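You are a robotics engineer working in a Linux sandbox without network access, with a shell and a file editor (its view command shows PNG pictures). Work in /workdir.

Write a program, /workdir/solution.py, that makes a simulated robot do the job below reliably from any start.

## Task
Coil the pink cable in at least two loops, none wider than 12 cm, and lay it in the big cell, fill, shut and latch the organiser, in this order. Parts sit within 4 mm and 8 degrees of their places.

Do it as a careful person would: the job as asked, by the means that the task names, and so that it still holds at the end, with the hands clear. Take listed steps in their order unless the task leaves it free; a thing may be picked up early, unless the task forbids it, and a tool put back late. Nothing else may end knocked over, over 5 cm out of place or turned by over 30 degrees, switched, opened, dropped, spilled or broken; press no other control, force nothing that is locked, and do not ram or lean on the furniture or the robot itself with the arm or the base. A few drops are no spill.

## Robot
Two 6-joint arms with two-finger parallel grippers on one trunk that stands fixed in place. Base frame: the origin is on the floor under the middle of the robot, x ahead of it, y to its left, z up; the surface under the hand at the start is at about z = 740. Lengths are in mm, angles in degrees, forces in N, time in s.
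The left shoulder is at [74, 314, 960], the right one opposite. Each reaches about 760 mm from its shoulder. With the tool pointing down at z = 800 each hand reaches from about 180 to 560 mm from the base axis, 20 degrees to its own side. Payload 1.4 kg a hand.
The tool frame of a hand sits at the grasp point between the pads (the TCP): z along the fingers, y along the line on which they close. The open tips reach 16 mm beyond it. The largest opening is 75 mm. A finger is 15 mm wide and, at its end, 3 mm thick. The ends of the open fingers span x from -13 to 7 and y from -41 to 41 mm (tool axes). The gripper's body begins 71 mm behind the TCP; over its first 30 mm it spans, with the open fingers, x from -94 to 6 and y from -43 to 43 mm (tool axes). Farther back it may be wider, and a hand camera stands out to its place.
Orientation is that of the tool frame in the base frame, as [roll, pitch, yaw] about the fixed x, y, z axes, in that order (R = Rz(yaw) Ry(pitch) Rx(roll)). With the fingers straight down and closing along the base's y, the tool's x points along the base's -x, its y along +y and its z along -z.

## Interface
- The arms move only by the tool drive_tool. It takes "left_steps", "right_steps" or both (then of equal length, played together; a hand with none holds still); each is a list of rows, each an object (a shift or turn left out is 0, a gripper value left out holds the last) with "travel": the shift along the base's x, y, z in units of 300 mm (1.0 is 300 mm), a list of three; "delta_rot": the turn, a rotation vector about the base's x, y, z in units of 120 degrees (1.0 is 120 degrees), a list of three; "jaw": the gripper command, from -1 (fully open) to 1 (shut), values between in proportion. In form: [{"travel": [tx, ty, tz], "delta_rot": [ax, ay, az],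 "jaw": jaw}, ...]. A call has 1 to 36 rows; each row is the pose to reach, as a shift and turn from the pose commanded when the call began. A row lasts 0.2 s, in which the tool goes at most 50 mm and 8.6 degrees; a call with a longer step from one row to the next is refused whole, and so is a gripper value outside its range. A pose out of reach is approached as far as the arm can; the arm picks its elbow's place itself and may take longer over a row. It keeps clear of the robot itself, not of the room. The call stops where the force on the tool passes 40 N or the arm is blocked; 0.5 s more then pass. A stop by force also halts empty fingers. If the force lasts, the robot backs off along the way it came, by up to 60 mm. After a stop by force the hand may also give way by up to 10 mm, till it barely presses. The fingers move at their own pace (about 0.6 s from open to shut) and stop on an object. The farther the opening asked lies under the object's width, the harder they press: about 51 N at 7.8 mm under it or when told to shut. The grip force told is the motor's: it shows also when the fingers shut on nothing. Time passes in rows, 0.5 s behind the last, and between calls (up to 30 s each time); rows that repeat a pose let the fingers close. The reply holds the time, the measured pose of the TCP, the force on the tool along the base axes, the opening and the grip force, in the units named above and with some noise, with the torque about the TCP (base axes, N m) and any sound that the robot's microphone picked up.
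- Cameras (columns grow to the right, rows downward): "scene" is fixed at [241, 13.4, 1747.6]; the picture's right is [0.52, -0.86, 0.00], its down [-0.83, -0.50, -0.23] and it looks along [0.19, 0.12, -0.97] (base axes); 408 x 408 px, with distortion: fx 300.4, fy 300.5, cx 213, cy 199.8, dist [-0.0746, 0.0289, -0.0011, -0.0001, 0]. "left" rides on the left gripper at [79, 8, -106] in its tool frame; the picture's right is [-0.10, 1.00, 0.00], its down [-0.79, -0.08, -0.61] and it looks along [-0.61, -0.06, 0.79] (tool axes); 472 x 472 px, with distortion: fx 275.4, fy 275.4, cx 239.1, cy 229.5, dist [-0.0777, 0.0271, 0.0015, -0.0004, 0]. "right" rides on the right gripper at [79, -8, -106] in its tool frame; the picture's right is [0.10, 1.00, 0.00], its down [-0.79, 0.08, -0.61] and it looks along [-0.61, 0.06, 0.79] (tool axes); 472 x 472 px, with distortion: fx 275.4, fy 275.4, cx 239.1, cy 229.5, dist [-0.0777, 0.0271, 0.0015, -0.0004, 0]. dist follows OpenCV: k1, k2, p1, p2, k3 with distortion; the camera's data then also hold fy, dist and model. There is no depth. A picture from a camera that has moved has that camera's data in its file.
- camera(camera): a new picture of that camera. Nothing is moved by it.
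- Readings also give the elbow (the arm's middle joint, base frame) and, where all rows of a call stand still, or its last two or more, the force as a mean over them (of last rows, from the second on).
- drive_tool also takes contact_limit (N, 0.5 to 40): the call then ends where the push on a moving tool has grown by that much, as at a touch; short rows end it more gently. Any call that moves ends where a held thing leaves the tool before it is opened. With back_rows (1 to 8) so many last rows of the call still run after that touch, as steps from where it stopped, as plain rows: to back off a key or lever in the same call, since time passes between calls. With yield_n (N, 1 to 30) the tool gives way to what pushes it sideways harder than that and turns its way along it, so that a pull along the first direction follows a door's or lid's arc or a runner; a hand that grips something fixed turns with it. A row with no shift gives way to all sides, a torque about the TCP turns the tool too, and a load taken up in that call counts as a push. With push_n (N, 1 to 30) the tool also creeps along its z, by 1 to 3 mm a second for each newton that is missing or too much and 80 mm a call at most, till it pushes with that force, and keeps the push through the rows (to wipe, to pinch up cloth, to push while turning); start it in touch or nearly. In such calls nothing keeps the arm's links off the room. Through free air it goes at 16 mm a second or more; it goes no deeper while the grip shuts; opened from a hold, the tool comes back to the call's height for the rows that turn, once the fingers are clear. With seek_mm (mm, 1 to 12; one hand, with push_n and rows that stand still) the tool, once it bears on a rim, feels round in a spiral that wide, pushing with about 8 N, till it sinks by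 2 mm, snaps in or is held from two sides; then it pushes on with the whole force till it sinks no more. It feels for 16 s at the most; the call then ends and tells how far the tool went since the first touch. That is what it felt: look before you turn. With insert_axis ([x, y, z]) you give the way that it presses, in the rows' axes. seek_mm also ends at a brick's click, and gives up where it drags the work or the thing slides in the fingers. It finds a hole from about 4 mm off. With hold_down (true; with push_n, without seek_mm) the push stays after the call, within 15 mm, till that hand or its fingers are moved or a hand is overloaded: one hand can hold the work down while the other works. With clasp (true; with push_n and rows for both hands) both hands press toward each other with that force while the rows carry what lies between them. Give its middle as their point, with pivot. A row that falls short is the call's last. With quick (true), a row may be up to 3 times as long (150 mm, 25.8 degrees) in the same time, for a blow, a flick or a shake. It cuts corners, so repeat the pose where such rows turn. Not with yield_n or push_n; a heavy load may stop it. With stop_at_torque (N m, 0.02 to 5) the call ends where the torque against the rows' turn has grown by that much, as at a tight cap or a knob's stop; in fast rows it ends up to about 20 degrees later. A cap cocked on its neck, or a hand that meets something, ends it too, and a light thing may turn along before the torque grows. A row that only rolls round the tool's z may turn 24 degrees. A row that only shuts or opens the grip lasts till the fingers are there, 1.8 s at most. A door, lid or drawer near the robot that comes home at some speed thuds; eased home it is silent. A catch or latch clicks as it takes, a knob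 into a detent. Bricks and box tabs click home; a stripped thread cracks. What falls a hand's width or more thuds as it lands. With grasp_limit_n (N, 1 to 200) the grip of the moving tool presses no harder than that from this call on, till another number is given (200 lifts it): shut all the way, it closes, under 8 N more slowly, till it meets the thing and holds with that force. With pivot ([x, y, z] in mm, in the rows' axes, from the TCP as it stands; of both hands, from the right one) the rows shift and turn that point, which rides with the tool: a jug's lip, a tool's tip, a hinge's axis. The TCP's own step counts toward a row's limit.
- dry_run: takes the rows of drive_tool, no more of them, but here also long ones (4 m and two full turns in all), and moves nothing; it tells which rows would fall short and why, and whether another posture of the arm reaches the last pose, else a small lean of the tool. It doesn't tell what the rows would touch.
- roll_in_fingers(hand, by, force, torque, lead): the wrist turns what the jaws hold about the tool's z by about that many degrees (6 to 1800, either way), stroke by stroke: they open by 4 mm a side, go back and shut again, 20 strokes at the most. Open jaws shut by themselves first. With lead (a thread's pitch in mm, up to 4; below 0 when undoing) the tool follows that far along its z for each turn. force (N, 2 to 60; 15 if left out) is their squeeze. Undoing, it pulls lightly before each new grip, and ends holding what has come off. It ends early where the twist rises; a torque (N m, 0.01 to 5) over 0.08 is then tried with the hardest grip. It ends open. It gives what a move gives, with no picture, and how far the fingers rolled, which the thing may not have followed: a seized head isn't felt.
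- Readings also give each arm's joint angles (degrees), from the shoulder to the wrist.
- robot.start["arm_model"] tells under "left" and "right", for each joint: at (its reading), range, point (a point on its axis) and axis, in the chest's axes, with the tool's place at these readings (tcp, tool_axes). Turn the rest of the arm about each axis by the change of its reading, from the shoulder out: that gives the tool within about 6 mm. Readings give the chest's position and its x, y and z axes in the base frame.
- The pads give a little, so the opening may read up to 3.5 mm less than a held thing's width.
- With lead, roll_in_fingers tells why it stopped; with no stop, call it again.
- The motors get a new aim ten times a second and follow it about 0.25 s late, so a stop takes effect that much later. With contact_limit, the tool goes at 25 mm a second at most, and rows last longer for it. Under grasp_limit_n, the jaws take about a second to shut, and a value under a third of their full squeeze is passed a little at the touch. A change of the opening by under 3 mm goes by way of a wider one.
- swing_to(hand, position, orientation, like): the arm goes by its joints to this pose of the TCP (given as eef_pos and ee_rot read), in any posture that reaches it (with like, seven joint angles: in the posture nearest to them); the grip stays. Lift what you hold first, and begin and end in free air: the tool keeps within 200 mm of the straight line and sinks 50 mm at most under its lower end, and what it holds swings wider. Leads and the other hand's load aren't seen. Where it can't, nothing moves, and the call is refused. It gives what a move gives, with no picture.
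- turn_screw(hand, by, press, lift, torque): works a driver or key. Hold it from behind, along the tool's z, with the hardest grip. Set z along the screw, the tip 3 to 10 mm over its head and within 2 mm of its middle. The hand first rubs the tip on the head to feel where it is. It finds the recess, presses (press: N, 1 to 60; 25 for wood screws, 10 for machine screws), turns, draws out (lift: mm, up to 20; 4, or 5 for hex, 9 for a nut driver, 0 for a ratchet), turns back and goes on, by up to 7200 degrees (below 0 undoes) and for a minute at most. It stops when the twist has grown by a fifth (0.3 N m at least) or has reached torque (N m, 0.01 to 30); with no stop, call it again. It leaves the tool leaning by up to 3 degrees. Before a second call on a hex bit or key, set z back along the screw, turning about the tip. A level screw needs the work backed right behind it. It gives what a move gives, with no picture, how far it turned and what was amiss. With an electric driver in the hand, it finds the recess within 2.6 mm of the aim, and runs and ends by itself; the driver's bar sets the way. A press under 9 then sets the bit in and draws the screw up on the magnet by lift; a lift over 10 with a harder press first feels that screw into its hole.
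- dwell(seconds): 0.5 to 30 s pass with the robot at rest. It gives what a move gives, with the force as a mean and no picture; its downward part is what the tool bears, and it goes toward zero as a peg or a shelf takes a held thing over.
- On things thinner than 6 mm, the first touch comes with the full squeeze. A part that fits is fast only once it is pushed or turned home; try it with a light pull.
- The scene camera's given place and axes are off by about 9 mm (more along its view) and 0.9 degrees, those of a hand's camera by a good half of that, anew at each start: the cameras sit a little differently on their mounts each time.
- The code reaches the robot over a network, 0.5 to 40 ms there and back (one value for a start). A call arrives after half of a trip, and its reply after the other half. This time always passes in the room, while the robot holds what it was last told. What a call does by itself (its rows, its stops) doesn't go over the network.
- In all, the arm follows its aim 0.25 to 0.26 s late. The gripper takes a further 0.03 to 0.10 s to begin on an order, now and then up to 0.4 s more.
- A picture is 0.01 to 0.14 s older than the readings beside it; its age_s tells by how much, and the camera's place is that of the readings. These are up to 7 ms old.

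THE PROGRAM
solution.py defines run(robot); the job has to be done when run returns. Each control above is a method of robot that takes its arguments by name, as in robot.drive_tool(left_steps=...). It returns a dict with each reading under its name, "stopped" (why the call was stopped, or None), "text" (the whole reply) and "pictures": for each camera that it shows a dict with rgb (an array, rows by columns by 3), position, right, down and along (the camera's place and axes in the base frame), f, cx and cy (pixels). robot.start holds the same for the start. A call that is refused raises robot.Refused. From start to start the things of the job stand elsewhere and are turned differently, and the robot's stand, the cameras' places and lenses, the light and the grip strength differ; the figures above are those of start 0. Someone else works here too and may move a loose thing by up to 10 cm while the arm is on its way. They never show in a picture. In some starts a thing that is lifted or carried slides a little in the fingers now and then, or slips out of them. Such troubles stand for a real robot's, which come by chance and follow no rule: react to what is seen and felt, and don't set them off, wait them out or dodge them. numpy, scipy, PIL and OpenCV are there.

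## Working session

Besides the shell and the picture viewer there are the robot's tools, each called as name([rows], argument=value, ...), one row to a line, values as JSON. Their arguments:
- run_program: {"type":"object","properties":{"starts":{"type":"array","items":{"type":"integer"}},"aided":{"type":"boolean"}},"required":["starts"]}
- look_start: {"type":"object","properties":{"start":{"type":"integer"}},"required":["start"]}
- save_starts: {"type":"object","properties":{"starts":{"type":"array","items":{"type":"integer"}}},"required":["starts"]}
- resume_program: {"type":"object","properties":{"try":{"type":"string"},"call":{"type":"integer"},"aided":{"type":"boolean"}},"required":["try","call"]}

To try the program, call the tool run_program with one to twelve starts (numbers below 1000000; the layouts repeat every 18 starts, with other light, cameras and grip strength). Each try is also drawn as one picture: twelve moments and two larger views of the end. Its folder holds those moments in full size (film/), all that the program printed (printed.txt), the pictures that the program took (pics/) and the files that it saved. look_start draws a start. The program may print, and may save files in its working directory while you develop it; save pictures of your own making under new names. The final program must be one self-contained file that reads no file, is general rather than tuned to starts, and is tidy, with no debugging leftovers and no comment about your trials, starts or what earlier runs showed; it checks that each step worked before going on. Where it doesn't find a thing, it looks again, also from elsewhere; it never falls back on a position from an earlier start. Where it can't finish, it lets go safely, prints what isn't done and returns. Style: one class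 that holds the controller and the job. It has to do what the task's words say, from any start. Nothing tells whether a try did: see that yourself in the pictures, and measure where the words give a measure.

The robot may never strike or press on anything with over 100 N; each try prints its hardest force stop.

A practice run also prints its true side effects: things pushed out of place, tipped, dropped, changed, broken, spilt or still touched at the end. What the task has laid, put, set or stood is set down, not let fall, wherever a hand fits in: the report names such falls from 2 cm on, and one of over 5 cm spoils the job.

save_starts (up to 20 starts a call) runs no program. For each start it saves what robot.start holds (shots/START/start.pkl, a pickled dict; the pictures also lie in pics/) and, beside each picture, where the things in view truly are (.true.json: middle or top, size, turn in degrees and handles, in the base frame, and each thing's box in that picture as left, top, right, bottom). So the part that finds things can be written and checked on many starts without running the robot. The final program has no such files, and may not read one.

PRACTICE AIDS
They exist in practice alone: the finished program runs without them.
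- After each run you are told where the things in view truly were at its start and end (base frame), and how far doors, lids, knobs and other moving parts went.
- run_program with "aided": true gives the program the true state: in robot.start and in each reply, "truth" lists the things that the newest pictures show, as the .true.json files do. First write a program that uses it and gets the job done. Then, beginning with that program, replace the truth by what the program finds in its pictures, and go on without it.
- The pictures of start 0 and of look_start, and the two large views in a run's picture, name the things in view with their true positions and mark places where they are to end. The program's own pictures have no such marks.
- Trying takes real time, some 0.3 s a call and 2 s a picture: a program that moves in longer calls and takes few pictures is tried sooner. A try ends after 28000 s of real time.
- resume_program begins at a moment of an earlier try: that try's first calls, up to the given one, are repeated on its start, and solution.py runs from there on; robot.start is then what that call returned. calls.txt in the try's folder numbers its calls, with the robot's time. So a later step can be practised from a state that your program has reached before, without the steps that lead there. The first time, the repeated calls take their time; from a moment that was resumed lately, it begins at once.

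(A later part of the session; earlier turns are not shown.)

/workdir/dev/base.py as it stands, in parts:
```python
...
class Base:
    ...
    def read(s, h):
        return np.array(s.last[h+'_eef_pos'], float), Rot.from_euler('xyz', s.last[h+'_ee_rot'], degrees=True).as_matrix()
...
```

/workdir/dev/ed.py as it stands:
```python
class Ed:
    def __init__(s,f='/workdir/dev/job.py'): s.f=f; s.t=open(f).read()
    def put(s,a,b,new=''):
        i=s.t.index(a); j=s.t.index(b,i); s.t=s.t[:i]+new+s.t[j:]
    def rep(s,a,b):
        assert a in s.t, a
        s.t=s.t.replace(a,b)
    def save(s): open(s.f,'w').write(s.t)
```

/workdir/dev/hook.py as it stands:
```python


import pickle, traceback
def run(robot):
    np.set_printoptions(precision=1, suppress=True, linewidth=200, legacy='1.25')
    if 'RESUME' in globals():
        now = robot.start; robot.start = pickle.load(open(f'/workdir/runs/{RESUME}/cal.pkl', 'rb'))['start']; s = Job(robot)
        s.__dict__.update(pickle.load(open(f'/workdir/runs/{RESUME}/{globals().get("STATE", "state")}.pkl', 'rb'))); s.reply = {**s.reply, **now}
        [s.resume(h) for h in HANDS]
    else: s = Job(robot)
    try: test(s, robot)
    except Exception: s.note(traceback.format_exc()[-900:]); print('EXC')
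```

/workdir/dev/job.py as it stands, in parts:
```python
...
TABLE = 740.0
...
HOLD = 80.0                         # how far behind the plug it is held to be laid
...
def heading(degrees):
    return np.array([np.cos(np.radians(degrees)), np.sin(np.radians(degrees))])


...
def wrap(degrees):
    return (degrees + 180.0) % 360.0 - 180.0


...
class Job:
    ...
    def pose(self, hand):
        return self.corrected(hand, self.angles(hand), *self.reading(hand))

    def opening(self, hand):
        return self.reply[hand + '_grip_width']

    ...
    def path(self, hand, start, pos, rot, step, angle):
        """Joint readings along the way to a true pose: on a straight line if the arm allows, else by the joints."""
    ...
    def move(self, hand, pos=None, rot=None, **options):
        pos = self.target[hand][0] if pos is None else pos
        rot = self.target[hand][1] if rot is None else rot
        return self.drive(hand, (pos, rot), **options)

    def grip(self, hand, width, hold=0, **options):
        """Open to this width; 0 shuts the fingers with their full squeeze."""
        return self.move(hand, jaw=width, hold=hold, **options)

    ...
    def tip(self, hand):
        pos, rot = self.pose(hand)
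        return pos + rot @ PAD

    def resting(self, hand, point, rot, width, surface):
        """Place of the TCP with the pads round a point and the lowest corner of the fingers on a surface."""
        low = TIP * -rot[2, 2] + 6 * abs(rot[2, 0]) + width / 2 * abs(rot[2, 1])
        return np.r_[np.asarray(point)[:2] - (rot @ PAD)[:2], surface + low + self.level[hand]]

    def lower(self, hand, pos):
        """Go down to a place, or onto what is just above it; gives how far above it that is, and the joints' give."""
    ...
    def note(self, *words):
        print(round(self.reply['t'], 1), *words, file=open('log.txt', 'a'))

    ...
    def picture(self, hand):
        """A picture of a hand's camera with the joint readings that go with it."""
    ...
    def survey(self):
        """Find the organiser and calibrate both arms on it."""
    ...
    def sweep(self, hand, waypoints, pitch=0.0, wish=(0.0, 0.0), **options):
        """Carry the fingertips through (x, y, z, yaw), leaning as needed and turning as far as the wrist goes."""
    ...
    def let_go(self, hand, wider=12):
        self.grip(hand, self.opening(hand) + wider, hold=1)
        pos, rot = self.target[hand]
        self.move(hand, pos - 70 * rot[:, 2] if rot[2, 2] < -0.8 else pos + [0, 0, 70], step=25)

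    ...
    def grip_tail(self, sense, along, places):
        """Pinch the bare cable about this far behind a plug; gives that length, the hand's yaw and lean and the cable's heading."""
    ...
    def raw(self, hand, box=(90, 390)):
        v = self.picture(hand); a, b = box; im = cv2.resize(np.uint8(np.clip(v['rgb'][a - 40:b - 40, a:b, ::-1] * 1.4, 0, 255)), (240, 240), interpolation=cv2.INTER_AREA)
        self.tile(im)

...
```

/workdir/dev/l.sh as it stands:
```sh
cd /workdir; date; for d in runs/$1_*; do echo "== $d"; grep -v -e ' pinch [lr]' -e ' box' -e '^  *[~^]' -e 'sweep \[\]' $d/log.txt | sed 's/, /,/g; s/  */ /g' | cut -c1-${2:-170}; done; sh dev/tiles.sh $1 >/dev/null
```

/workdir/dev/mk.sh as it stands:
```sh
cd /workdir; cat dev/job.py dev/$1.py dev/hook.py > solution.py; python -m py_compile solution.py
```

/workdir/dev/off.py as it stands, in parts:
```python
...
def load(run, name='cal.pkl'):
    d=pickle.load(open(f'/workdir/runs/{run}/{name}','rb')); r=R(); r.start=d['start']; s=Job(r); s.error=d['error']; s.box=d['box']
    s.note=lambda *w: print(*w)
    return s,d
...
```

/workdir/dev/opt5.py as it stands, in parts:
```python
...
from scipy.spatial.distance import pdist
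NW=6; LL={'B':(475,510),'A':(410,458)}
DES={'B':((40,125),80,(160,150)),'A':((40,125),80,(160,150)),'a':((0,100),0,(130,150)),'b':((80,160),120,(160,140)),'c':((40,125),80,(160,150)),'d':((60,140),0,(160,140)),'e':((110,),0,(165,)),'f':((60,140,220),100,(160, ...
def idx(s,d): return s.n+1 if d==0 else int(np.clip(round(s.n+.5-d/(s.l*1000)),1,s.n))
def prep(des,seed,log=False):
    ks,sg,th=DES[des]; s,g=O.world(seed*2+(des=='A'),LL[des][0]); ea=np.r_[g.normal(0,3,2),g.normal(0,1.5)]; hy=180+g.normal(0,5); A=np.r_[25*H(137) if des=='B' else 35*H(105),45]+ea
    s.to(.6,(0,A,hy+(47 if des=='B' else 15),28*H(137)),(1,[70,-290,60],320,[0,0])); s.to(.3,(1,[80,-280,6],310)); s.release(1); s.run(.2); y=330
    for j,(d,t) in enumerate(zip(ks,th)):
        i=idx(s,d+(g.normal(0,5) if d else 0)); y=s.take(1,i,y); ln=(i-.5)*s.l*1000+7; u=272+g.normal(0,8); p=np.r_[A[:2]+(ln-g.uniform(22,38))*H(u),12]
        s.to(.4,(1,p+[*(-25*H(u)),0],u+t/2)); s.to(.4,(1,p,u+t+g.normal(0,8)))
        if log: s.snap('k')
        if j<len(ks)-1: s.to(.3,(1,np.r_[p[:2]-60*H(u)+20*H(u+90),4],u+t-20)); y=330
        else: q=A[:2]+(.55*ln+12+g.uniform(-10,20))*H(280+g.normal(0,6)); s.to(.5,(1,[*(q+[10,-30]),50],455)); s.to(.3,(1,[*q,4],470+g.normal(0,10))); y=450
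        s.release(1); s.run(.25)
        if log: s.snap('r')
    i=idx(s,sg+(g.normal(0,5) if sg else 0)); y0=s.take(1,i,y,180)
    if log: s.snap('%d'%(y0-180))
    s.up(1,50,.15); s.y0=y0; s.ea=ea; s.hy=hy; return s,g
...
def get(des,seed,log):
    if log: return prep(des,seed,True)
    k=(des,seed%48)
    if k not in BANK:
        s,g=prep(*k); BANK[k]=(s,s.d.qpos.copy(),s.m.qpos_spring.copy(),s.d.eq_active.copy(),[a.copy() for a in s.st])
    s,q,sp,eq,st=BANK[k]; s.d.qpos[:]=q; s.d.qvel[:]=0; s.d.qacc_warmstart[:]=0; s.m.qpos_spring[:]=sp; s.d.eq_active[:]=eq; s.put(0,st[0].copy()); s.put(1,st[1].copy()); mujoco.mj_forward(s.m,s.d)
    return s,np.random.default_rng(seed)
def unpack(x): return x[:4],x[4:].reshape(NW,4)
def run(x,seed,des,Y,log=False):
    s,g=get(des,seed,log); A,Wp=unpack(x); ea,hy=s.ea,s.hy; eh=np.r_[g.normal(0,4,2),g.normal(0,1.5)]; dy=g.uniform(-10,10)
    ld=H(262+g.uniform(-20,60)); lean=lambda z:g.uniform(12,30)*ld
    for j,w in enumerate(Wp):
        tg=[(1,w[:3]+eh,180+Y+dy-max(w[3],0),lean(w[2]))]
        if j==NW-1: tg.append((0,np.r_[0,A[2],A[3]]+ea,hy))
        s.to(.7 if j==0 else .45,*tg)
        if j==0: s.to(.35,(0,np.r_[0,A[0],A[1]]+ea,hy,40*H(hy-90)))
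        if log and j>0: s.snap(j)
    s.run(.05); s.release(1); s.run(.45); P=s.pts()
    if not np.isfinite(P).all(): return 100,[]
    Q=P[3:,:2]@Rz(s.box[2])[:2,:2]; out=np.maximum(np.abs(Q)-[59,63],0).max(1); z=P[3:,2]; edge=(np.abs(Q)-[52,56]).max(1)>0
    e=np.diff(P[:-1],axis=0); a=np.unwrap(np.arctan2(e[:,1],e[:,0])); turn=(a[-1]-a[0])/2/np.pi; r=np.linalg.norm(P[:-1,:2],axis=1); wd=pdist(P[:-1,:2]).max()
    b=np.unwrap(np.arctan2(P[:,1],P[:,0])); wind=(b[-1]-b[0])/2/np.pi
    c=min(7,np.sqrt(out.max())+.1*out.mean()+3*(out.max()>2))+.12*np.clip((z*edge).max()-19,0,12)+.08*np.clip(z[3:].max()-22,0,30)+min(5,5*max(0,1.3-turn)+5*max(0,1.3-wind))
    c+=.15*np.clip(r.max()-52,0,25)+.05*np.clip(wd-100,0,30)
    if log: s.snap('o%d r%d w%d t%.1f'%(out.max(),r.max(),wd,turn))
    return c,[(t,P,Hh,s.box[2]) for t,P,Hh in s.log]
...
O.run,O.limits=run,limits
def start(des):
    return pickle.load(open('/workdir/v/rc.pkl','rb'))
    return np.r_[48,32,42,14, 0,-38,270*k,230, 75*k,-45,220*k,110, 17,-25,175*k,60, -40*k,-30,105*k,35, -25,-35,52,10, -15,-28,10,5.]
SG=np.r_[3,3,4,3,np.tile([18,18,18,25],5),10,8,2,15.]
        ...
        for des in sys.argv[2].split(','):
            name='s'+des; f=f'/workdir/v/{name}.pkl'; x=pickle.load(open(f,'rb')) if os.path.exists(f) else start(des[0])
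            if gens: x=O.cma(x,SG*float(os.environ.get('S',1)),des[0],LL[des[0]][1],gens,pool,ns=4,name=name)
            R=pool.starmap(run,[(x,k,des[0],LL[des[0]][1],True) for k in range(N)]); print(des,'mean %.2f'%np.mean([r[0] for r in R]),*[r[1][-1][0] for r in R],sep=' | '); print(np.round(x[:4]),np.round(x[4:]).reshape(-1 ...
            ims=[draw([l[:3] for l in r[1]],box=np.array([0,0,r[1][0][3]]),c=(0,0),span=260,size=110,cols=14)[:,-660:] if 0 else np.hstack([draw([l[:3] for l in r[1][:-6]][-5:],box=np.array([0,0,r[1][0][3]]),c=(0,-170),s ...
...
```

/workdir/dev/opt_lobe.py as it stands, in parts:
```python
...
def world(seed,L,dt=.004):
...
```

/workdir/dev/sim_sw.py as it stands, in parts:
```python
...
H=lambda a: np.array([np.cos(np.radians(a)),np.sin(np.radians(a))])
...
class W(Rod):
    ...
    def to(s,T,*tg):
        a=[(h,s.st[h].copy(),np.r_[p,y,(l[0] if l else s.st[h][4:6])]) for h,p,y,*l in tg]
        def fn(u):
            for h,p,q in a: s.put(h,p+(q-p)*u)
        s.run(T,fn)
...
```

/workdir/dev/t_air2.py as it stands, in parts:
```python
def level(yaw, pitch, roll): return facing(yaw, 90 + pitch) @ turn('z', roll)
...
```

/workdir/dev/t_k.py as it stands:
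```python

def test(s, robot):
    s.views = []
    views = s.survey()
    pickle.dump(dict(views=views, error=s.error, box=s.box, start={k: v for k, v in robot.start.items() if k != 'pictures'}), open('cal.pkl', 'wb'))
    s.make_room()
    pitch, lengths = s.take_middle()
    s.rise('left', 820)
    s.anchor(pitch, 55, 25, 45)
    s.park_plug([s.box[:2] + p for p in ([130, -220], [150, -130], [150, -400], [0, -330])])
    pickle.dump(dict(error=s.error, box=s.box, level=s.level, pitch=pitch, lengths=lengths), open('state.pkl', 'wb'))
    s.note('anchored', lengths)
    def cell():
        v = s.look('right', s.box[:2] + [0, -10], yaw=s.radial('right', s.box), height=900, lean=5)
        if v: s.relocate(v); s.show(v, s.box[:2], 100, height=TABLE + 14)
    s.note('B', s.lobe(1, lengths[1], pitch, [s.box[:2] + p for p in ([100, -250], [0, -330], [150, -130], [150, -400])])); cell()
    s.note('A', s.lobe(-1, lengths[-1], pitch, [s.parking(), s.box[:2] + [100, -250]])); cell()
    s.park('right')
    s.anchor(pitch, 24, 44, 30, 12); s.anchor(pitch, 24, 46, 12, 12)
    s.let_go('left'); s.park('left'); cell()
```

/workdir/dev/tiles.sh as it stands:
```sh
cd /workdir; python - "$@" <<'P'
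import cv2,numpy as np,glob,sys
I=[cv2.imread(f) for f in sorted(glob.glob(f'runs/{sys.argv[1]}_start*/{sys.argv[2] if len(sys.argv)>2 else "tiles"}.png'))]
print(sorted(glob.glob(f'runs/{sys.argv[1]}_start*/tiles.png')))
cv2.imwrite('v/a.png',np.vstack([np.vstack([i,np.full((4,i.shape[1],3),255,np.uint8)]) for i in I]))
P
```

View /workdir/v/a.png

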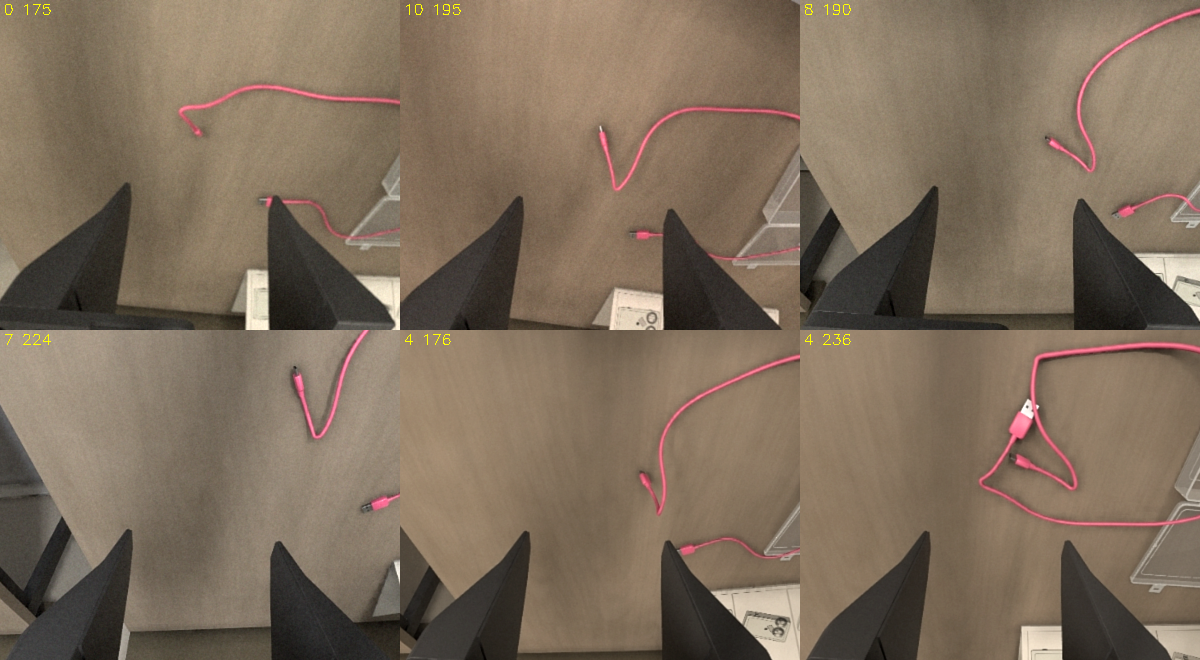

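```bash
cd /workdir && python - <<'E'
s=open('dev/opt5.py').read()
s=s.replace("DES={'B':((40,125),80,(160,150)),'A':((40,125),80,(160,150)),","DES={'0':((40,125),80,(160,150)),'1':((0,120),75,(165,145)),'2':((0,100),55,(165,145)),'3':((115,),70,(150,)),'4':((0,70,150),110,(150,130,130)),'5':((0,140),90,(165,145)),")
s=s.replace("ks,sg,th=DES[des]; s,g=O.world(seed*2+(des=='A'),LL[des][0]);","ks,sg,th=DES[des[1]]; des=des[0]; s,g=O.world(seed*2+(des=='A'),LL[des][0]); k=np.r_[g.uniform(-.1,.3),g.uniform(-.3,0),-g.uniform(.3,.6),-g.uniform(.5,.85),-g.uniform(.3,.6),-g.uniform(0,.2)]*g.uniform(.6,1.1); s.m.qpos_spring[s.qz[-6:]]=k;")
s=s.replace("s.to(.6,(0,A,hy+(47 if des=='B' else 15),28*H(137)),(1,[70,-290,60],320,[0,0])); s.to(.3,(1,[80,-280,6],310));","s.to(.6,(0,A,hy+(47 if des=='B' else 15),40*H(137 if des=='B' else 105)),(1,[110,-280,60],320,[0,0])); s.to(.3,(1,[130,-270,6],290)); s.m.qpos_spring[s.qz[-6:]]=k;")
s=s.replace("start(des[0])","start(des)").replace("x,SG*float(os.environ.get('S',1)),des[0],","x,SG*float(os.environ.get('S',1)),des,").replace("(x,k,des[0],","(x,k,des,")
s=s.replace("return pickle.load(open('/workdir/v/rc.pkl','rb'))","return pickle.load(open('/workdir/v/rc.pkl' if des[0]=='B' else '/workdir/v/sA.pkl','rb'))")
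s=s.replace("*[r[1][-1][0] for r in R],sep=' | '); print(np.round(x[:4]),np.round(x[4:]).reshape(-1,4).tolist(),flush=True)","' '.join(r[1][-1][0].replace(' ','') for r in R)); gens and print(np.round(x[:4]),np.round(x[4:]).reshape(-1,4).tolist(),flush=True)")
open('dev/opt6.py','w').write(s)
E
time N=10 R=2 python dev/opt6.py 0 B0,B1,B2,B3,B4,B5 2>&1 | grep -v -e WARN -e '^$'
```

```text
B0 mean 5.57 o1r67w112t1.5 o1r64w106t1.6 o1r69w115t1.5 o1r69w108t1.6 o7r73w129t1.5 o1r69w114t1.6 o1r70w113t1.5 o1r73w115t1.6 o1r73w124t1.5 o1r64w105t1.6
B1 mean 15.58 o11r81w125t1.4 o42r121w153t1.1 o46r141w200t0.8 o29r92w128t1.3 o13r80w120t1.3 o22r86w129t1.3 o9r82w122t1.4 o49r119w202t-1.1 o289r396w264t1.0 o20r84w124t1.4
B2 mean 13.29 o1r70w121t1.4 o48r133w166t1.1 o32r138w180t0.8 o32r95w130t1.3 o3r73w117t1.4 o2r70w113t0.7 o1r71w122t1.4 o1330r1393w215t-0.4 o180r254w493t0.0 o3r69w108t1.4
B3 mean 15.82 o36r76w120t1.2 o35r76w122t1.2 o95r154w177t-0.1 o42r80w115t1.3 o1r72w133t1.1 o36r96w140t1.2 o20r96w134t0.8 o51r112w150t1.0 o13r77w117t1.2 o22r84w120t1.2
B4 mean 10.48 o129r240w386t-0.2 o24r83w122t1.6 o3r77w127t1.4 o1r67w113t1.5 o1r74w122t1.4 o1r74w117t1.5 o1r76w132t1.3 o72r125w167t1.0 o21r85w125t1.4 o0r75w123t1.5
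B5 mean 16.41 o38r107w150t1.4 o31r112w149t1.0 o41r140w196t0.8 o23r88w128t1.3 o18r82w132t1.3 o31r95w144t1.3 o19r90w127t1.1 o200r260w506t0.0 o161r292w363t-0.2 o41r104w142t1.3
real	0m32.166s
user	0m55.664s
sys	0m0.101s
```

View /workdir/v/a.png

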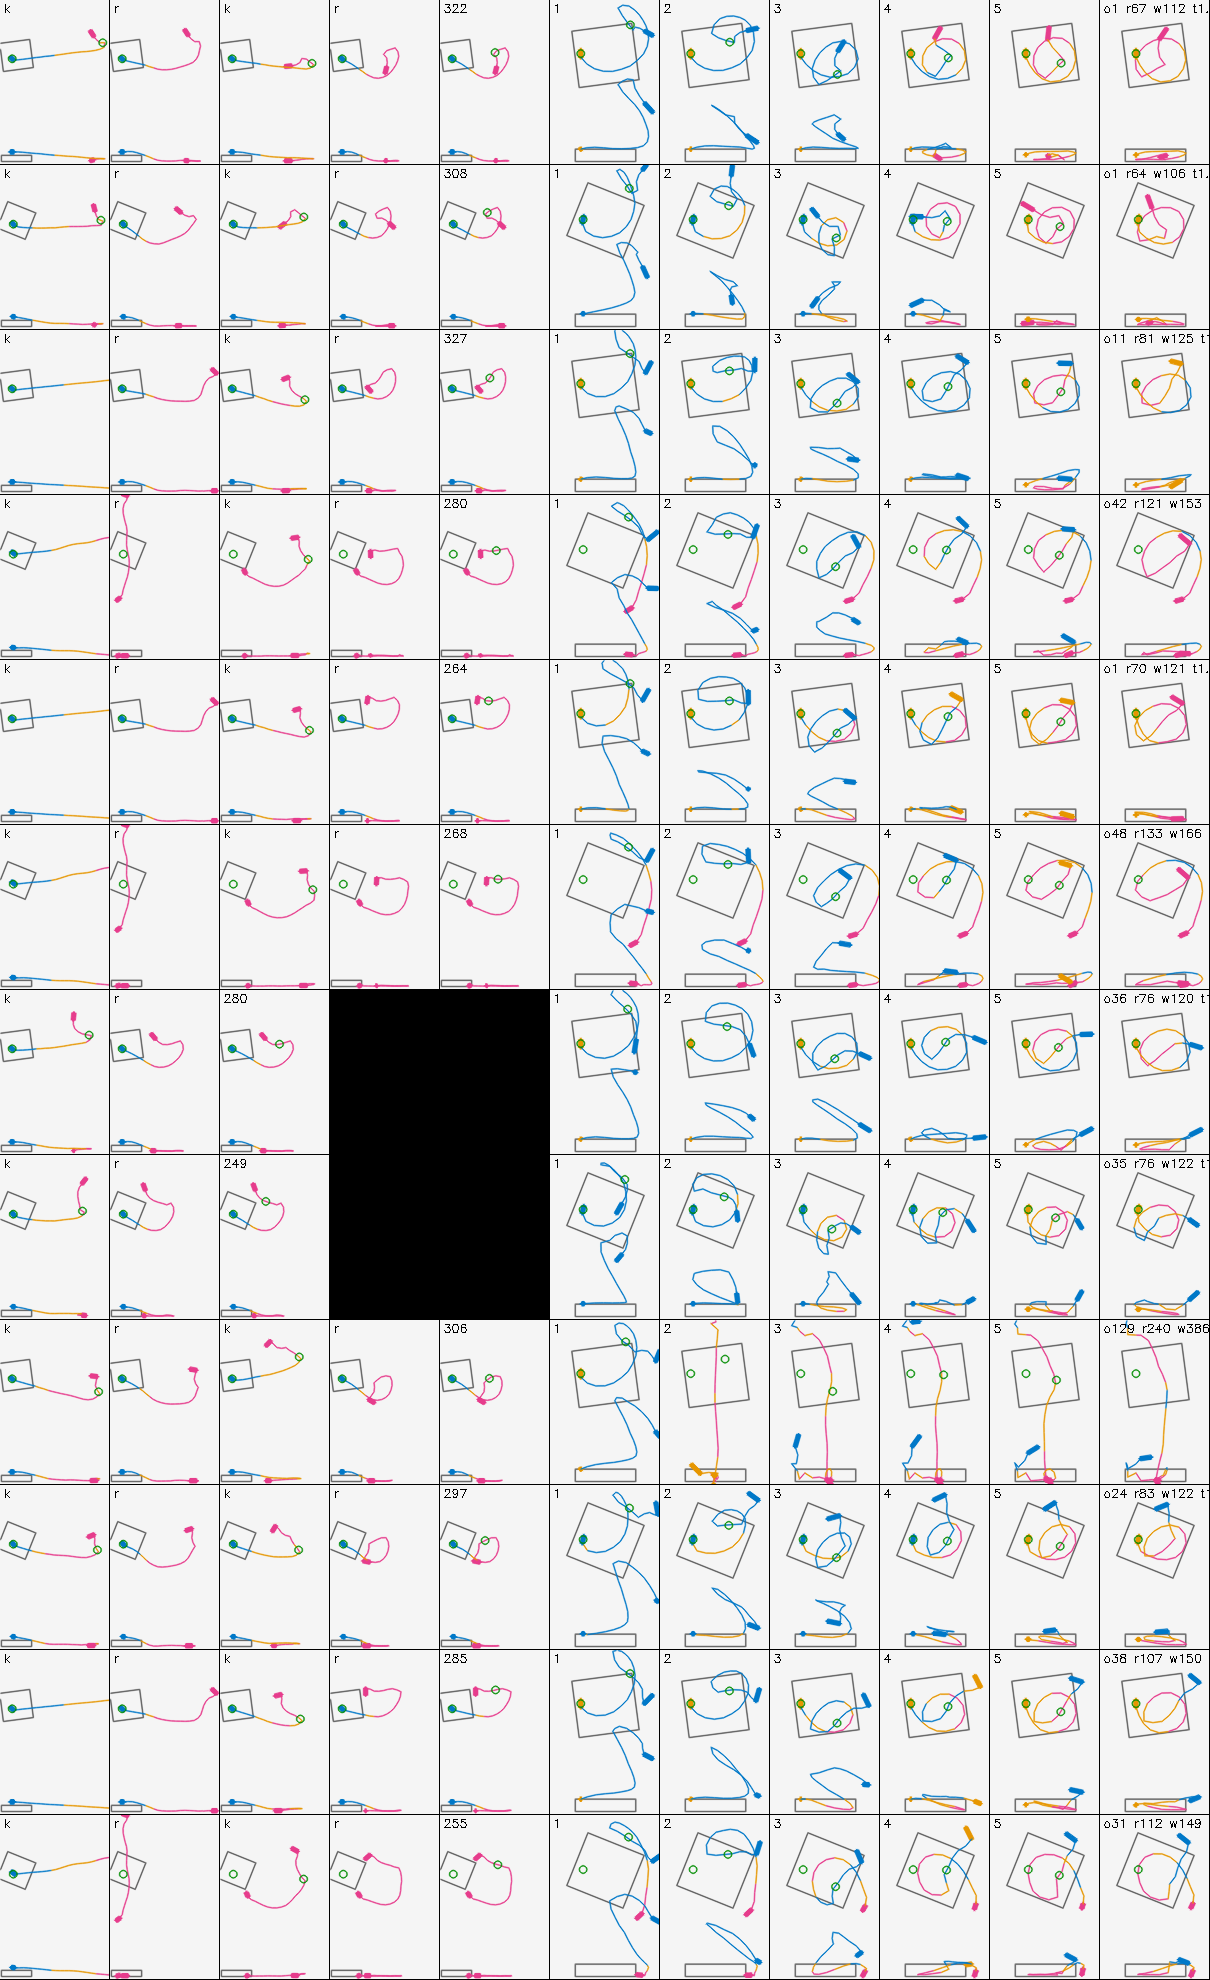

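```bash
cd /workdir && awk '$2>169 && $2<172' runs/062_start10/calls.txt; cat > dev/t_k2.py <<'E'
RESUME='062_start10'
def test(s, robot):
    s.views = []
    places=[s.box[:2] + p for p in ([100, -250], [0, -330])]
    sense, pull, length, bend = 1, -85, s.lengths[1], 160
    def pic():
        v = s.picture('right'); im = np.uint8(np.clip(v['rgb'][130:400, 100:370, ::-1] * 1.4, 0, 255)); ims.append(im); cv2.imwrite('/workdir/v/a.png', np.vstack([np.hstack((ims + [im * 0] * 10)[k:k + 5]) for k in (0, 5)]))
        s.note(s.tip('right') - [*s.box[:2], 0], s.tip('left') - [*s.box[:2], 0], s.opening('right'))
    ims = []
    along, yaw, lean, course = s.grip_tail(sense, 40, places); pic()
    straight, spot = yaw + wrap(pull - course), s.tip('left')[:2] + (length - along - 25) * heading(pull)
    way = [(*s.tip('right')[:2], TABLE + 16, yaw), (*(spot - 25 * heading(pull)), TABLE + 16, straight + sense * bend / 2),
           (*(spot - 12 * heading(pull)), TABLE + 16, straight + sense * bend * .75), (*spot, TABLE + 16, straight + sense * bend),
           (*(spot - 60 * heading(pull) + 20 * heading(pull + 90 * sense)), TABLE + 6, straight + sense * (bend - 20))]
    for k in range(4): s.sweep('right', way[k:k + 2], lean, hold=1); pic()
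    s.grip('right', 13, hold=1); pic()
    for up in (10, 20, 40): s.move('right', s.target['right'][0] + [0, 0, up], step=25); pic()
    s.grip('right', 75, hold=1); pic()
E
sh dev/mk.sh t_k2
```

```text
121 169.3 s drive_tool
122 170.4 s drive_tool
123 171.2 s drive_tool
124 171.9 s drive_tool
```

resume_program(try="062_start10", call=122, aided=true)

```text
start 10: the program ran to its end; ended at 196 s after 28 calls; force stops 0; side effects: guest lead is still touched; picture: runs/063_start10/film.png
truly, at the start (base frame, mm): pink cable middle [365.0, -256.0, 742.0]; big cell top [355.0, 145.0, 742.0], turned -67.0 degrees; guest cable organiser middle [340.0, 175.0, 753.0], turned -67.0 degrees; strapped white cable middle [345.0, 250.0, 752.0], turned -67.0 degrees; strapped white cable middle [280.0, 367.0, 750.0], turned 134.0 degrees; organiser lid middle [462.0, 226.0, 751.0], turned to 188.4 degrees (shut 0.0, open 200.0); wide pink plug middle [511.0, -184.0, 744.0], turned -74.0 degrees; small pink plug middle [527.0, -242.0, 743.0], turned -75.0 degrees
truly, at the end (base frame, mm): pink cable middle [411.0, 59.0, 755.0]; big cell top [351.0, 147.0, 742.0], turned -72.0 degrees; guest cable organiser middle [339.0, 178.0, 753.0], turned -72.0 degrees; strapped white cable middle [351.0, 252.0, 752.0], turned -73.0 degrees; strapped white cable middle [280.0, 367.0, 750.0], turned 134.0 degrees; small pink plug middle [475.0, -162.0, 743.0], turned -174.0 degrees; organiser lid middle [466.0, 218.0, 751.0], turned to 188.4 degrees (shut 0.0, open 200.0); wide pink plug middle [532.0, -54.0, 744.0], turned -160.0 degrees
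truly, parts that move: organiser lid turns from 0 (shut) to 200 (open) degrees: 188.4 at the start, 187.3 to 189.4 on the way, 188.4 at the end; left organiser latch turns from 0 (shut) to 110 (open) degrees: 88.1 at the start, 88.1 to 88.1 on the way, 88.1 at the end
```

```bash
cd /workdir; cat runs/063*/log.txt | cut -c1-150
```

```text
181.5 pinch right [ 456. -111.  753.] lag [4.3 4.  8. ] err [0.1 1.3 3. ] 4 [-1.0, 0.4, 0.3]
182.8 tail 40 [ 112. -261.] -52 yaw -52 0 30 0.0
182.8 [ 111.6 -260.   743.5] [-23.3  15.3 783.7] 0.0
182.8 sweep [] (-52, 0, 0) (-5, 0, 0)
184.9 [  12.8 -363.3  762. ] [-23.4  15.3 783.7] 0.0
184.9 sweep [] (-5, 0, 0) (35, 0, 0)
187.1 [  13.5 -377.7  762.7] [-23.4  15.3 783.7] 0.0
187.1 sweep [] (35, 0, 0) (75, 0, 0)
189.3 [  13.3 -390.2  763.2] [-23.4  15.3 783.7] 0.0
189.3 sweep [] (75, 0, 0) (55, 0, 0)
190.8 [  30.2 -329.6  759.1] [-23.5  15.3 783.7] 0.0
192.2 [  30.2 -329.5  759.1] [-23.5  15.3 783.7] 13.0
192.9 [  26.8 -331.   761.7] [-23.5  15.3 783.7] 13.0
193.6 [  26.5 -330.4  779.6] [-23.5  15.3 783.7] 13.0
194.6 [  26.9 -330.   820. ] [-23.5  15.3 783.7] 13.0
195.9 [  28.3 -328.8  822.1] [-23.5  15.3 783.7] 74.8
```

View /workdir/v/a.png

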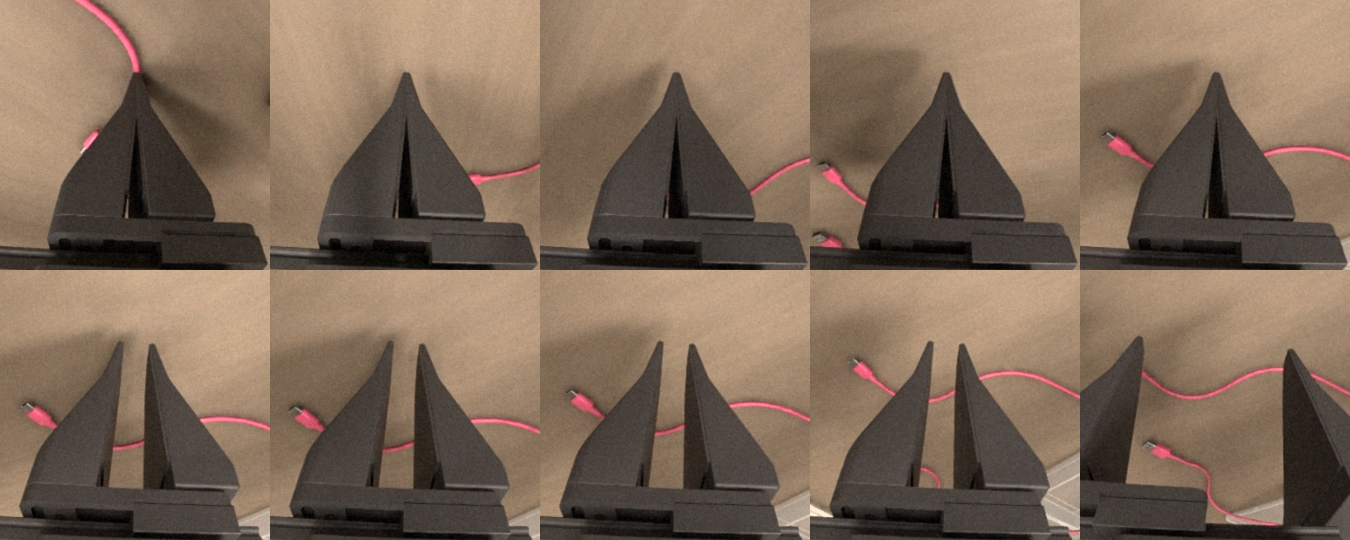

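```bash
cd /workdir && grep -h -A1 'pinch right' runs/062*/log.txt | grep -v '^--' | sed 's/.*lag/lag/; s/.*\(tail\|grip\).* /\1 /' | paste - - | cut -c1-110 | tail -14; python - <<'E'
import sys; sys.path.insert(0,'dev')
from ed import Ed
e=Ed()
e.put("    def lower(self","    def note(",'''    def lower(self, hand, pos, firmly):
        """Go down to a place, or onto what is just above it; gives how far above it that is, and the joints' give."""
        self.move(hand, pos + [0, 0, 9], step=20)
        lag, above = np.clip(self.pose(hand)[0] - self.target[hand][0], -8, 8), np.inf
        for deeper in (4, 8, 12, 16, 20)[:5 if firmly else 3]:
            self.move(hand, pos - lag - [0, 0, deeper], step=5, hold=1)
            before, above = above, self.pose(hand)[0][2] - pos[2]
            if before - above < 1.6 if firmly else above + deeper > 2.0:
                break
        self.note('pinch', hand, np.round(pos), 'lag', lag, 'err', self.pose(hand)[0] - pos, deeper, self.reply[hand + '_ft_force'], round(self.level[hand], 1))
        return above, lag

    def pinch(self, hand, point, rot, width, surface=TABLE, firmly=True, gently=False):
        """Set the open fingertips lightly on the surface round a point and shut them; gives the opening."""
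        pos = self.resting(hand, point, rot, width, surface)
        self.move(hand, pos + [0, 0, 45], rot, jaw=width)
        above, lag = self.lower(hand, pos, firmly)
        self.level[hand] += np.clip(above, -4, 1) * firmly
        if gently:
            self.move(hand, pos - lag + [0, 0, min(above, 1) - 2], jaw=0, hold=5, grasp_limit_n=5)
        self.move(hand, pos - lag + [0, 0, min(above, 1) - 2 - firmly], jaw=0, hold=3, grasp_limit_n=200)
        return self.opening(hand)

''')
e.rep("learn=False","firmly=False")
e.save()
E
sh dev/mk.sh t_k2
```

```text
lag [2.2 1.3 5.7] err [ 2.1  0.9 -0.2] 4 [1.0, -0.2, 3.1]	tail 1.3
lag [3.4 1.1 5.4] err [ 0.9 -0.4 -2.5] 8 [-2.5, -0.4, 5.5]	grip 14.3
lag [3.1 0.5 6.5] err [1.5 0.4 0.6] 4 [-0.1, -0.2, 3.7]	grip 14.3
lag [3.  0.1 4.4] err [ 1.1  0.5 -0.7] 4 [0.1, -0.6, 4.7]	tail 1.4
lag [2.9 0.7 2.8] err [1.4 0.6 0.3] 4 [-0.4, -0.5, 6.6]	tail 1.6
lag [5.  0.4 5.8] err [ 1.2 -0.1  0.5] 4 [1.4, 0.8, 3.8]	tail 1.2
lag [ 4.2 -0.6  4.6] err [ 2.3 -0.2 -0.3] 4 [2.0, 1.4, 4.2]	tail 0.7
lag [4.  2.1 5.5] err [1.  0.7 0.2] 4 [0.5, 0.9, 4.9]	tail 1.2
lag [3.8 0.7 5.2] err [-0.3  0.3 -2.7] 8 [0.3, -0.5, 6.4]	grip 14.2
lag [ 2.9 -1.1  6. ] err [1.3 0.7 0.4] 4 [0.9, -0.3, 3.0]	grip 14.5
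lag [2.3 0.6 4.1] err [ 2.4  1.  -0.5] 4 [0.4, -0.3, 4.9]	tail 1.5
lag [2.4 1.5 4.4] err [ 0.5 -0.4 -2.7] 8 [0.3, 0.1, 5.0]	grip 14.5
lag [2.3 2.8 6.5] err [1.4 1.  0.5] 4 [-0.4, 0.1, 4.8]	grip 14.5
lag [2.2 1.2 3. ] err [ 1.4  0.3 -0.6] 4 [-0.2, 0.5, 4.1]	tail 1.3
```

resume_program(try="062_start10", call=122, aided=true)

```text
start 10: the program ran to its end; ended at 198 s after 30 calls; force stops 0; side effects: guest lead is still touched; picture: runs/064_start10/film.png
truly, at the start (base frame, mm): pink cable middle [365.0, -256.0, 742.0]; big cell top [355.0, 145.0, 742.0], turned -67.0 degrees; guest cable organiser middle [340.0, 175.0, 753.0], turned -67.0 degrees; strapped white cable middle [345.0, 250.0, 752.0], turned -67.0 degrees; strapped white cable middle [280.0, 367.0, 750.0], turned 134.0 degrees; organiser lid middle [462.0, 226.0, 751.0], turned to 188.4 degrees (shut 0.0, open 200.0); wide pink plug middle [511.0, -184.0, 744.0], turned -74.0 degrees; small pink plug middle [527.0, -242.0, 743.0], turned -75.0 degrees
truly, at the end (base frame, mm): pink cable middle [395.0, 49.0, 764.0]; big cell top [351.0, 147.0, 742.0], turned -72.0 degrees; guest cable organiser middle [339.0, 178.0, 753.0], turned -72.0 degrees; strapped white cable middle [351.0, 252.0, 752.0], turned -73.0 degrees; strapped white cable middle [280.0, 367.0, 750.0], turned 134.0 degrees; small pink plug middle [350.0, -128.0, 778.0], turned -179.0 degrees; organiser lid middle [466.0, 218.0, 751.0], turned to 188.4 degrees (shut 0.0, open 200.0); wide pink plug middle [532.0, -54.0, 744.0], turned -160.0 degrees
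truly, parts that move: organiser lid turns from 0 (shut) to 200 (open) degrees: 188.4 at the start, 188.4 to 188.4 on the way, 188.4 at the end
```

```bash
cd /workdir; grep -v sweep runs/064*/log.txt | cut -c1-150
```

```text
182.7 pinch right [ 456. -110.  753.] lag [5.  3.7 8. ] err [ 0.8  0.3 -0.1] 12 [0.7, -0.3, 3.8] -2.7
184.0 tail 40 [ 111. -260.] -55 yaw -55 0 30 1.6
184.0 [ 111.9 -259.9  740.7] [-23.4  15.3 783.7] 1.6
186.8 [  10.1 -362.   762.1] [-23.4  15.3 783.7] 1.6
188.9 [  13.7 -369.6  763.6] [-24.5  12.8 785.7] 1.6
191.1 [  16.2 -370.6  762.3] [-26.3   8.1 788.7] 1.6
192.6 [  28.7 -326.1  756.5] [-25.   10.9 786.5] 1.5
193.9 [  28.8 -326.1  756.5] [-24.9  11.  786.5] 12.4
194.7 [  23.4 -329.   759.2] [-24.9  11.  786.4] 12.4
195.4 [  24.8 -327.9  779.3] [-24.9  11.1 786.4] 12.4
196.4 [  24.6 -328.   819. ] [-24.9  11.1 786.4] 12.4
197.7 [  25.7 -328.2  820.3] [-24.9  11.2 786.4] 75.0
```

View /workdir/v/a.png

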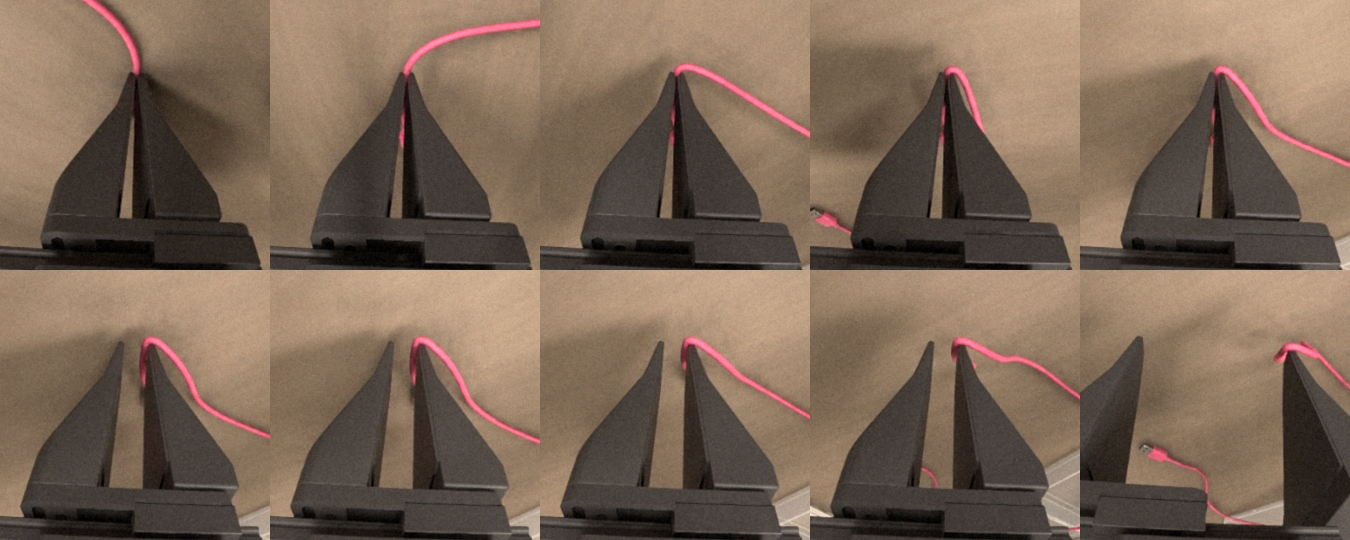

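```bash
cd /workdir && python - <<'E'
import sys; sys.path.insert(0,'dev')
from ed import Ed
e=Ed()
e.rep("KINKS = ((40, 160), (125, 150))","KINKS = ((40, 128), (125, 125))")
e.rep("(length - along - 25) * heading(pull)","(length - along - 42) * heading(pull)")
e.rep("(*(spot - 25 * heading(pull)), TABLE + 16, straight + sense * bend / 2),\n                   (*spot, TABLE + 16, straight + sense * bend)]","(*(spot - 25 * heading(pull)), TABLE + 16, straight + sense * bend / 2),\n                   (*spot, TABLE + 12, straight + sense * bend)]\n            held = self.tip('left')")
e.rep("            if along < HOLD:\n","            self.note('kink', self.tip('right') - [*spot, TABLE], self.tip('left') - held, self.opening('right')); self.raw('right')\n            if along < HOLD:\n")
e.rep("way = [(*(spot - 60 * heading(pull) + 20 * heading(pull + 90 * sense)), TABLE + 6, straight + sense * (bend - 20))]","way = [(*(spot - 35 * heading(pull) + 10 * heading(pull + 90 * sense)), TABLE + 8, straight + sense * (bend - 10))]")
e.rep('''        self.sweep('right', way, lean)
        self.let_go('right')
        end =''','''        self.sweep('right', way, lean)
        self.sink('right', TABLE + 6)
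        self.let_go('right', 16)
        end =''')
e.rep("    def anchor(self,",'''    def sink(self, hand, height):
        """Make up for the joints' give on the way down, so that the fingertips are truly this low."""
        self.move(hand, self.target[hand][0] + [0, 0, np.clip(height - self.tip(hand)[2], -14, 0)], step=5)

    def anchor(self,''')
e.rep("                self.note('laid',","                self.sink('right', TABLE + 10)\n                self.note('laid',")
e.rep("hold=((52, 30), (41, 18)),\n                  path=[(-18, -41, 224, 209), (71, -49, 177, 98), (33, -26, 96, 65), (-37, -21, 96, 17), (-1, -23, 32, 3), (-12, -29, 7, 13)])}","hold=((54, 30), (45, 20)),\n                  path=[(-16, -70, 228, 195), (45, -58, 179, 112), (33, -33, 94, 68), (-25, -10, 105, 12), (-15, -17, 38, 10), (-22, -20, 10, 15)])}")
e.rep("(-12, -29, 7, 13)]),","(-15, -25, 10, 10)]),")
e.save()
E
sed -i 's/^RESUME.*//' dev/t_k2.py; python - <<'E'
s=open('/workdir/dev/t_k.py').read()
a=s.index("    views = s.survey()"); b=s.index("    def cell")
s=s[:a]+"    if 'RESUME' not in globals():\n"+''.join('    '+l+'\n' for l in s[a:b].splitlines())+"    else: pitch, lengths = s.pitch, s.lengths\n"+s[b:]
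open('/workdir/dev/t_k.py','w').write(s)
E
cat > dev/r.sh <<'E'
cd /workdir; echo "RESUME='$2'" | cat dev/job.py - dev/$1.py dev/hook.py > solution.py; python -m py_compile solution.py
E
sh dev/r.sh t_k 062_start10
```

```text
(no output)
```

resume_program(try="062_start10", call=122, aided=true)

```text
start 10: the program ran to its end; ended at 340 s after 125 calls; force stops 0; side effects: none; picture: runs/065_start10/film.png
truly, at the start (base frame, mm): pink cable middle [365.0, -256.0, 742.0]; big cell top [355.0, 145.0, 742.0], turned -67.0 degrees; guest cable organiser middle [340.0, 175.0, 753.0], turned -67.0 degrees; strapped white cable middle [345.0, 250.0, 752.0], turned -67.0 degrees; strapped white cable middle [280.0, 367.0, 750.0], turned 134.0 degrees; organiser lid middle [462.0, 226.0, 751.0], turned to 188.4 degrees (shut 0.0, open 200.0); wide pink plug middle [511.0, -184.0, 744.0], turned -74.0 degrees; small pink plug middle [527.0, -242.0, 743.0], turned -75.0 degrees
truly, at the end (base frame, mm): pink cable middle [363.0, 132.0, 750.0]; big cell top [350.0, 148.0, 742.0], turned -72.0 degrees; guest cable organiser middle [338.0, 179.0, 753.0], turned -72.0 degrees; strapped white cable middle [350.0, 252.0, 752.0], turned -72.0 degrees; strapped white cable middle [280.0, 367.0, 750.0], turned 134.0 degrees; small pink plug middle [309.0, 136.0, 747.0], turned 45.0 degrees; wide pink plug middle [435.0, 59.0, 752.0], turned -151.0 degrees; organiser lid middle [464.0, 219.0, 751.0], turned to 188.4 degrees (shut 0.0, open 200.0); right organiser latch middle [551.0, 188.0, 743.0], turned to 88.3 degrees (shut 0.0, open 110.0)
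truly, parts that move: organiser lid turns from 0 (shut) to 200 (open) degrees: 188.4 at the start, 188.4 to 188.4 on the way, 188.4 at the end; right organiser latch turns from 0 (shut) to 110 (open) degrees: 88.3 at the start, 88.3 to 88.3 on the way, 88.3 at the end
```

```bash
cd /workdir && sh dev/l.sh 065 130
```

```text
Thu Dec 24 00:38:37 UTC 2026
== runs/065_start10
185.4 tail 40 [ 111. -261.] -52 yaw -52 0 30 1.6
189.0 kink [ 3.5 8.8 20.5] [-0.6 -1.3 1.1] 1.6
204.1 tail 124 [ -12. -273.] -40 yaw -40 0 30 1.5
207.5 kink [ 6. 13. 23.8] [-0.2 -0.7 0.7] 1.3
226.7 tail 80 [ 22. -160.] 114 yaw -66 0 30 1.3
226.7 stroke 1 turned 286 can 530
242.6 laid 500
244.8 B True
247.9 relocate 27 247 [ 1.4 -0.1 0.1] 0.4
261.6 tail 40 [ 166. -147.] -77 yaw 103 36 30 0.0
266.2 kink [ 1.8 2.1 23.1] [-0.2 -0.2 0.4] 0.0
280.5 tail 124 [ 144. -164.] -128 yaw 52 12 30 2.1
283.6 kink [-0.8 4.9 16.2] [ 0.1 0. -0.1] 1.9
304.9 tail 80 [ 15. -132.] 161 yaw 161 0 30 1.6
304.9 stroke -1 turned 223 can 446
319.1 laid 443
321.3 A True
325.1 relocate 28 249 [-2.6 1.7 0.4] 1.1
340.0 relocate 33 272 [-1.3 0.5 -0. ] -0.0
```

View /workdir/v/a.png

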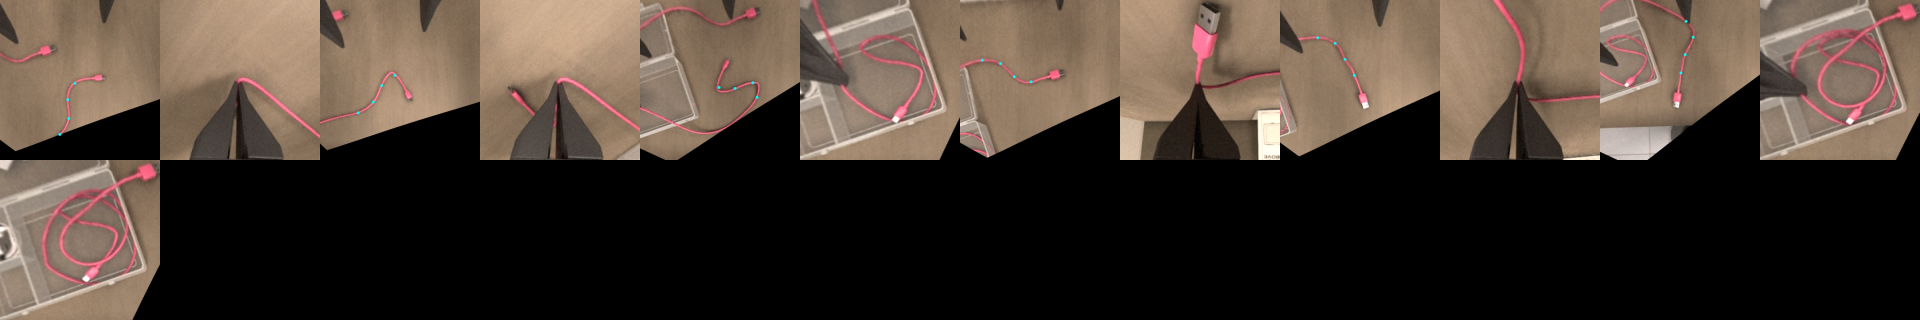

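```bash
cd /workdir && python - <<'E'
s=open('dev/opt6.py').read()
s=s.replace("DES={","DES={'6':((0,120),75,(200,135,60)),'7':((0,120),75,(215,135,85)),'8':((0,120),75,(180,135,40)),'9':((0,105),60,(200,135,60)),")
s=s.replace("p=np.r_[A[:2]+(ln-g.uniform(22,38))*H(u),12]","p=np.r_[A[:2]+(ln-(g.uniform(14,20) if d else th[2]+g.uniform(-8,8)))*H(u),12]")
s=s.replace("s.to(.4,(1,p+[*(-25*H(u)),0],u+t/2))","s.to(.5,(1,p+[*(-25*H(u)),0],u+t/2) if d else (1,np.r_[A[:2]+(ln-20)*H(u),12],u+90))").replace("s.to(.4,(1,p,u+t+g.normal(0,8)))","s.to(.6,(1,p,u+t+g.normal(0,6)))")
s=s.replace("np.r_[p[:2]-60*H(u)+20*H(u+90),4],u+t-20)","np.r_[p[:2]-20*H(u)+10*H(u+90),4],u+t-40)")
s=s.replace("LL={'B':(475,510),'A':(410,458)}","LL={'B':(450,508),'A':(420,452)}")
s=s.replace("if not np.isfinite(P).all(): return 100,[]","if not np.isfinite(P).all(): return 100,[]\n    if np.linalg.norm((P[0]+P[1])/2-s.st[0][:3])>8 and not log: return 12,[]")
s=s.replace("    s,q,sp,eq,st=BANK[k]","    s,q,sp,eq,st=BANK[k]\n    if not eq[0]: return get(des,seed+7,log)\n    pass").replace("    pass; ","    ")
open('dev/opt6.py','w').write(s)
E
N=8 R=2 python dev/opt6.py 0 B6,B7,B8,A6,A7 2>&1 | grep -v -e WARN -e '^$'
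```

```text
B6 mean 13.39 o1r84w136t1.5 o17r90w132t1.3 o112r231w259t0.8 o19r82w126t1.3 o7r79w128t1.4 o24r87w126t1.4 o16r73w120t1.2 o1r70w110t1.6
B7 mean 13.39 o1r78w130t1.4 o18r90w132t1.3 o94r215w263t1.1 o14r78w122t1.3 o12r81w130t1.4 o24r87w126t1.4 o17r74w121t1.2 o1r70w113t1.5
B8 mean 12.33 o1r84w134t1.5 o17r89w131t1.3 o41r160w237t0.4 o13r77w121t1.3 o9r79w128t1.4 o24r87w126t1.4 o1r71w128t1.1 o1r70w112t1.5
A6 mean 18.51 o5r69w119t0.5 o46r131w155t0.8 o37r145w194t1.0 o12r88w124t1.1 o84r162w156t1.0 o57r144w166t0.5 o91r172w170t0.7 o86r194w206t0.9
A7 mean 18.09 o178r220w435t0.0 o77r194w215t0.7 o36r137w205t-0.5 o12r88w122t1.1 o61r152w168t0.8 o57r143w184t1.1 o52r151w209t0.8 o69r167w191t0.8
```

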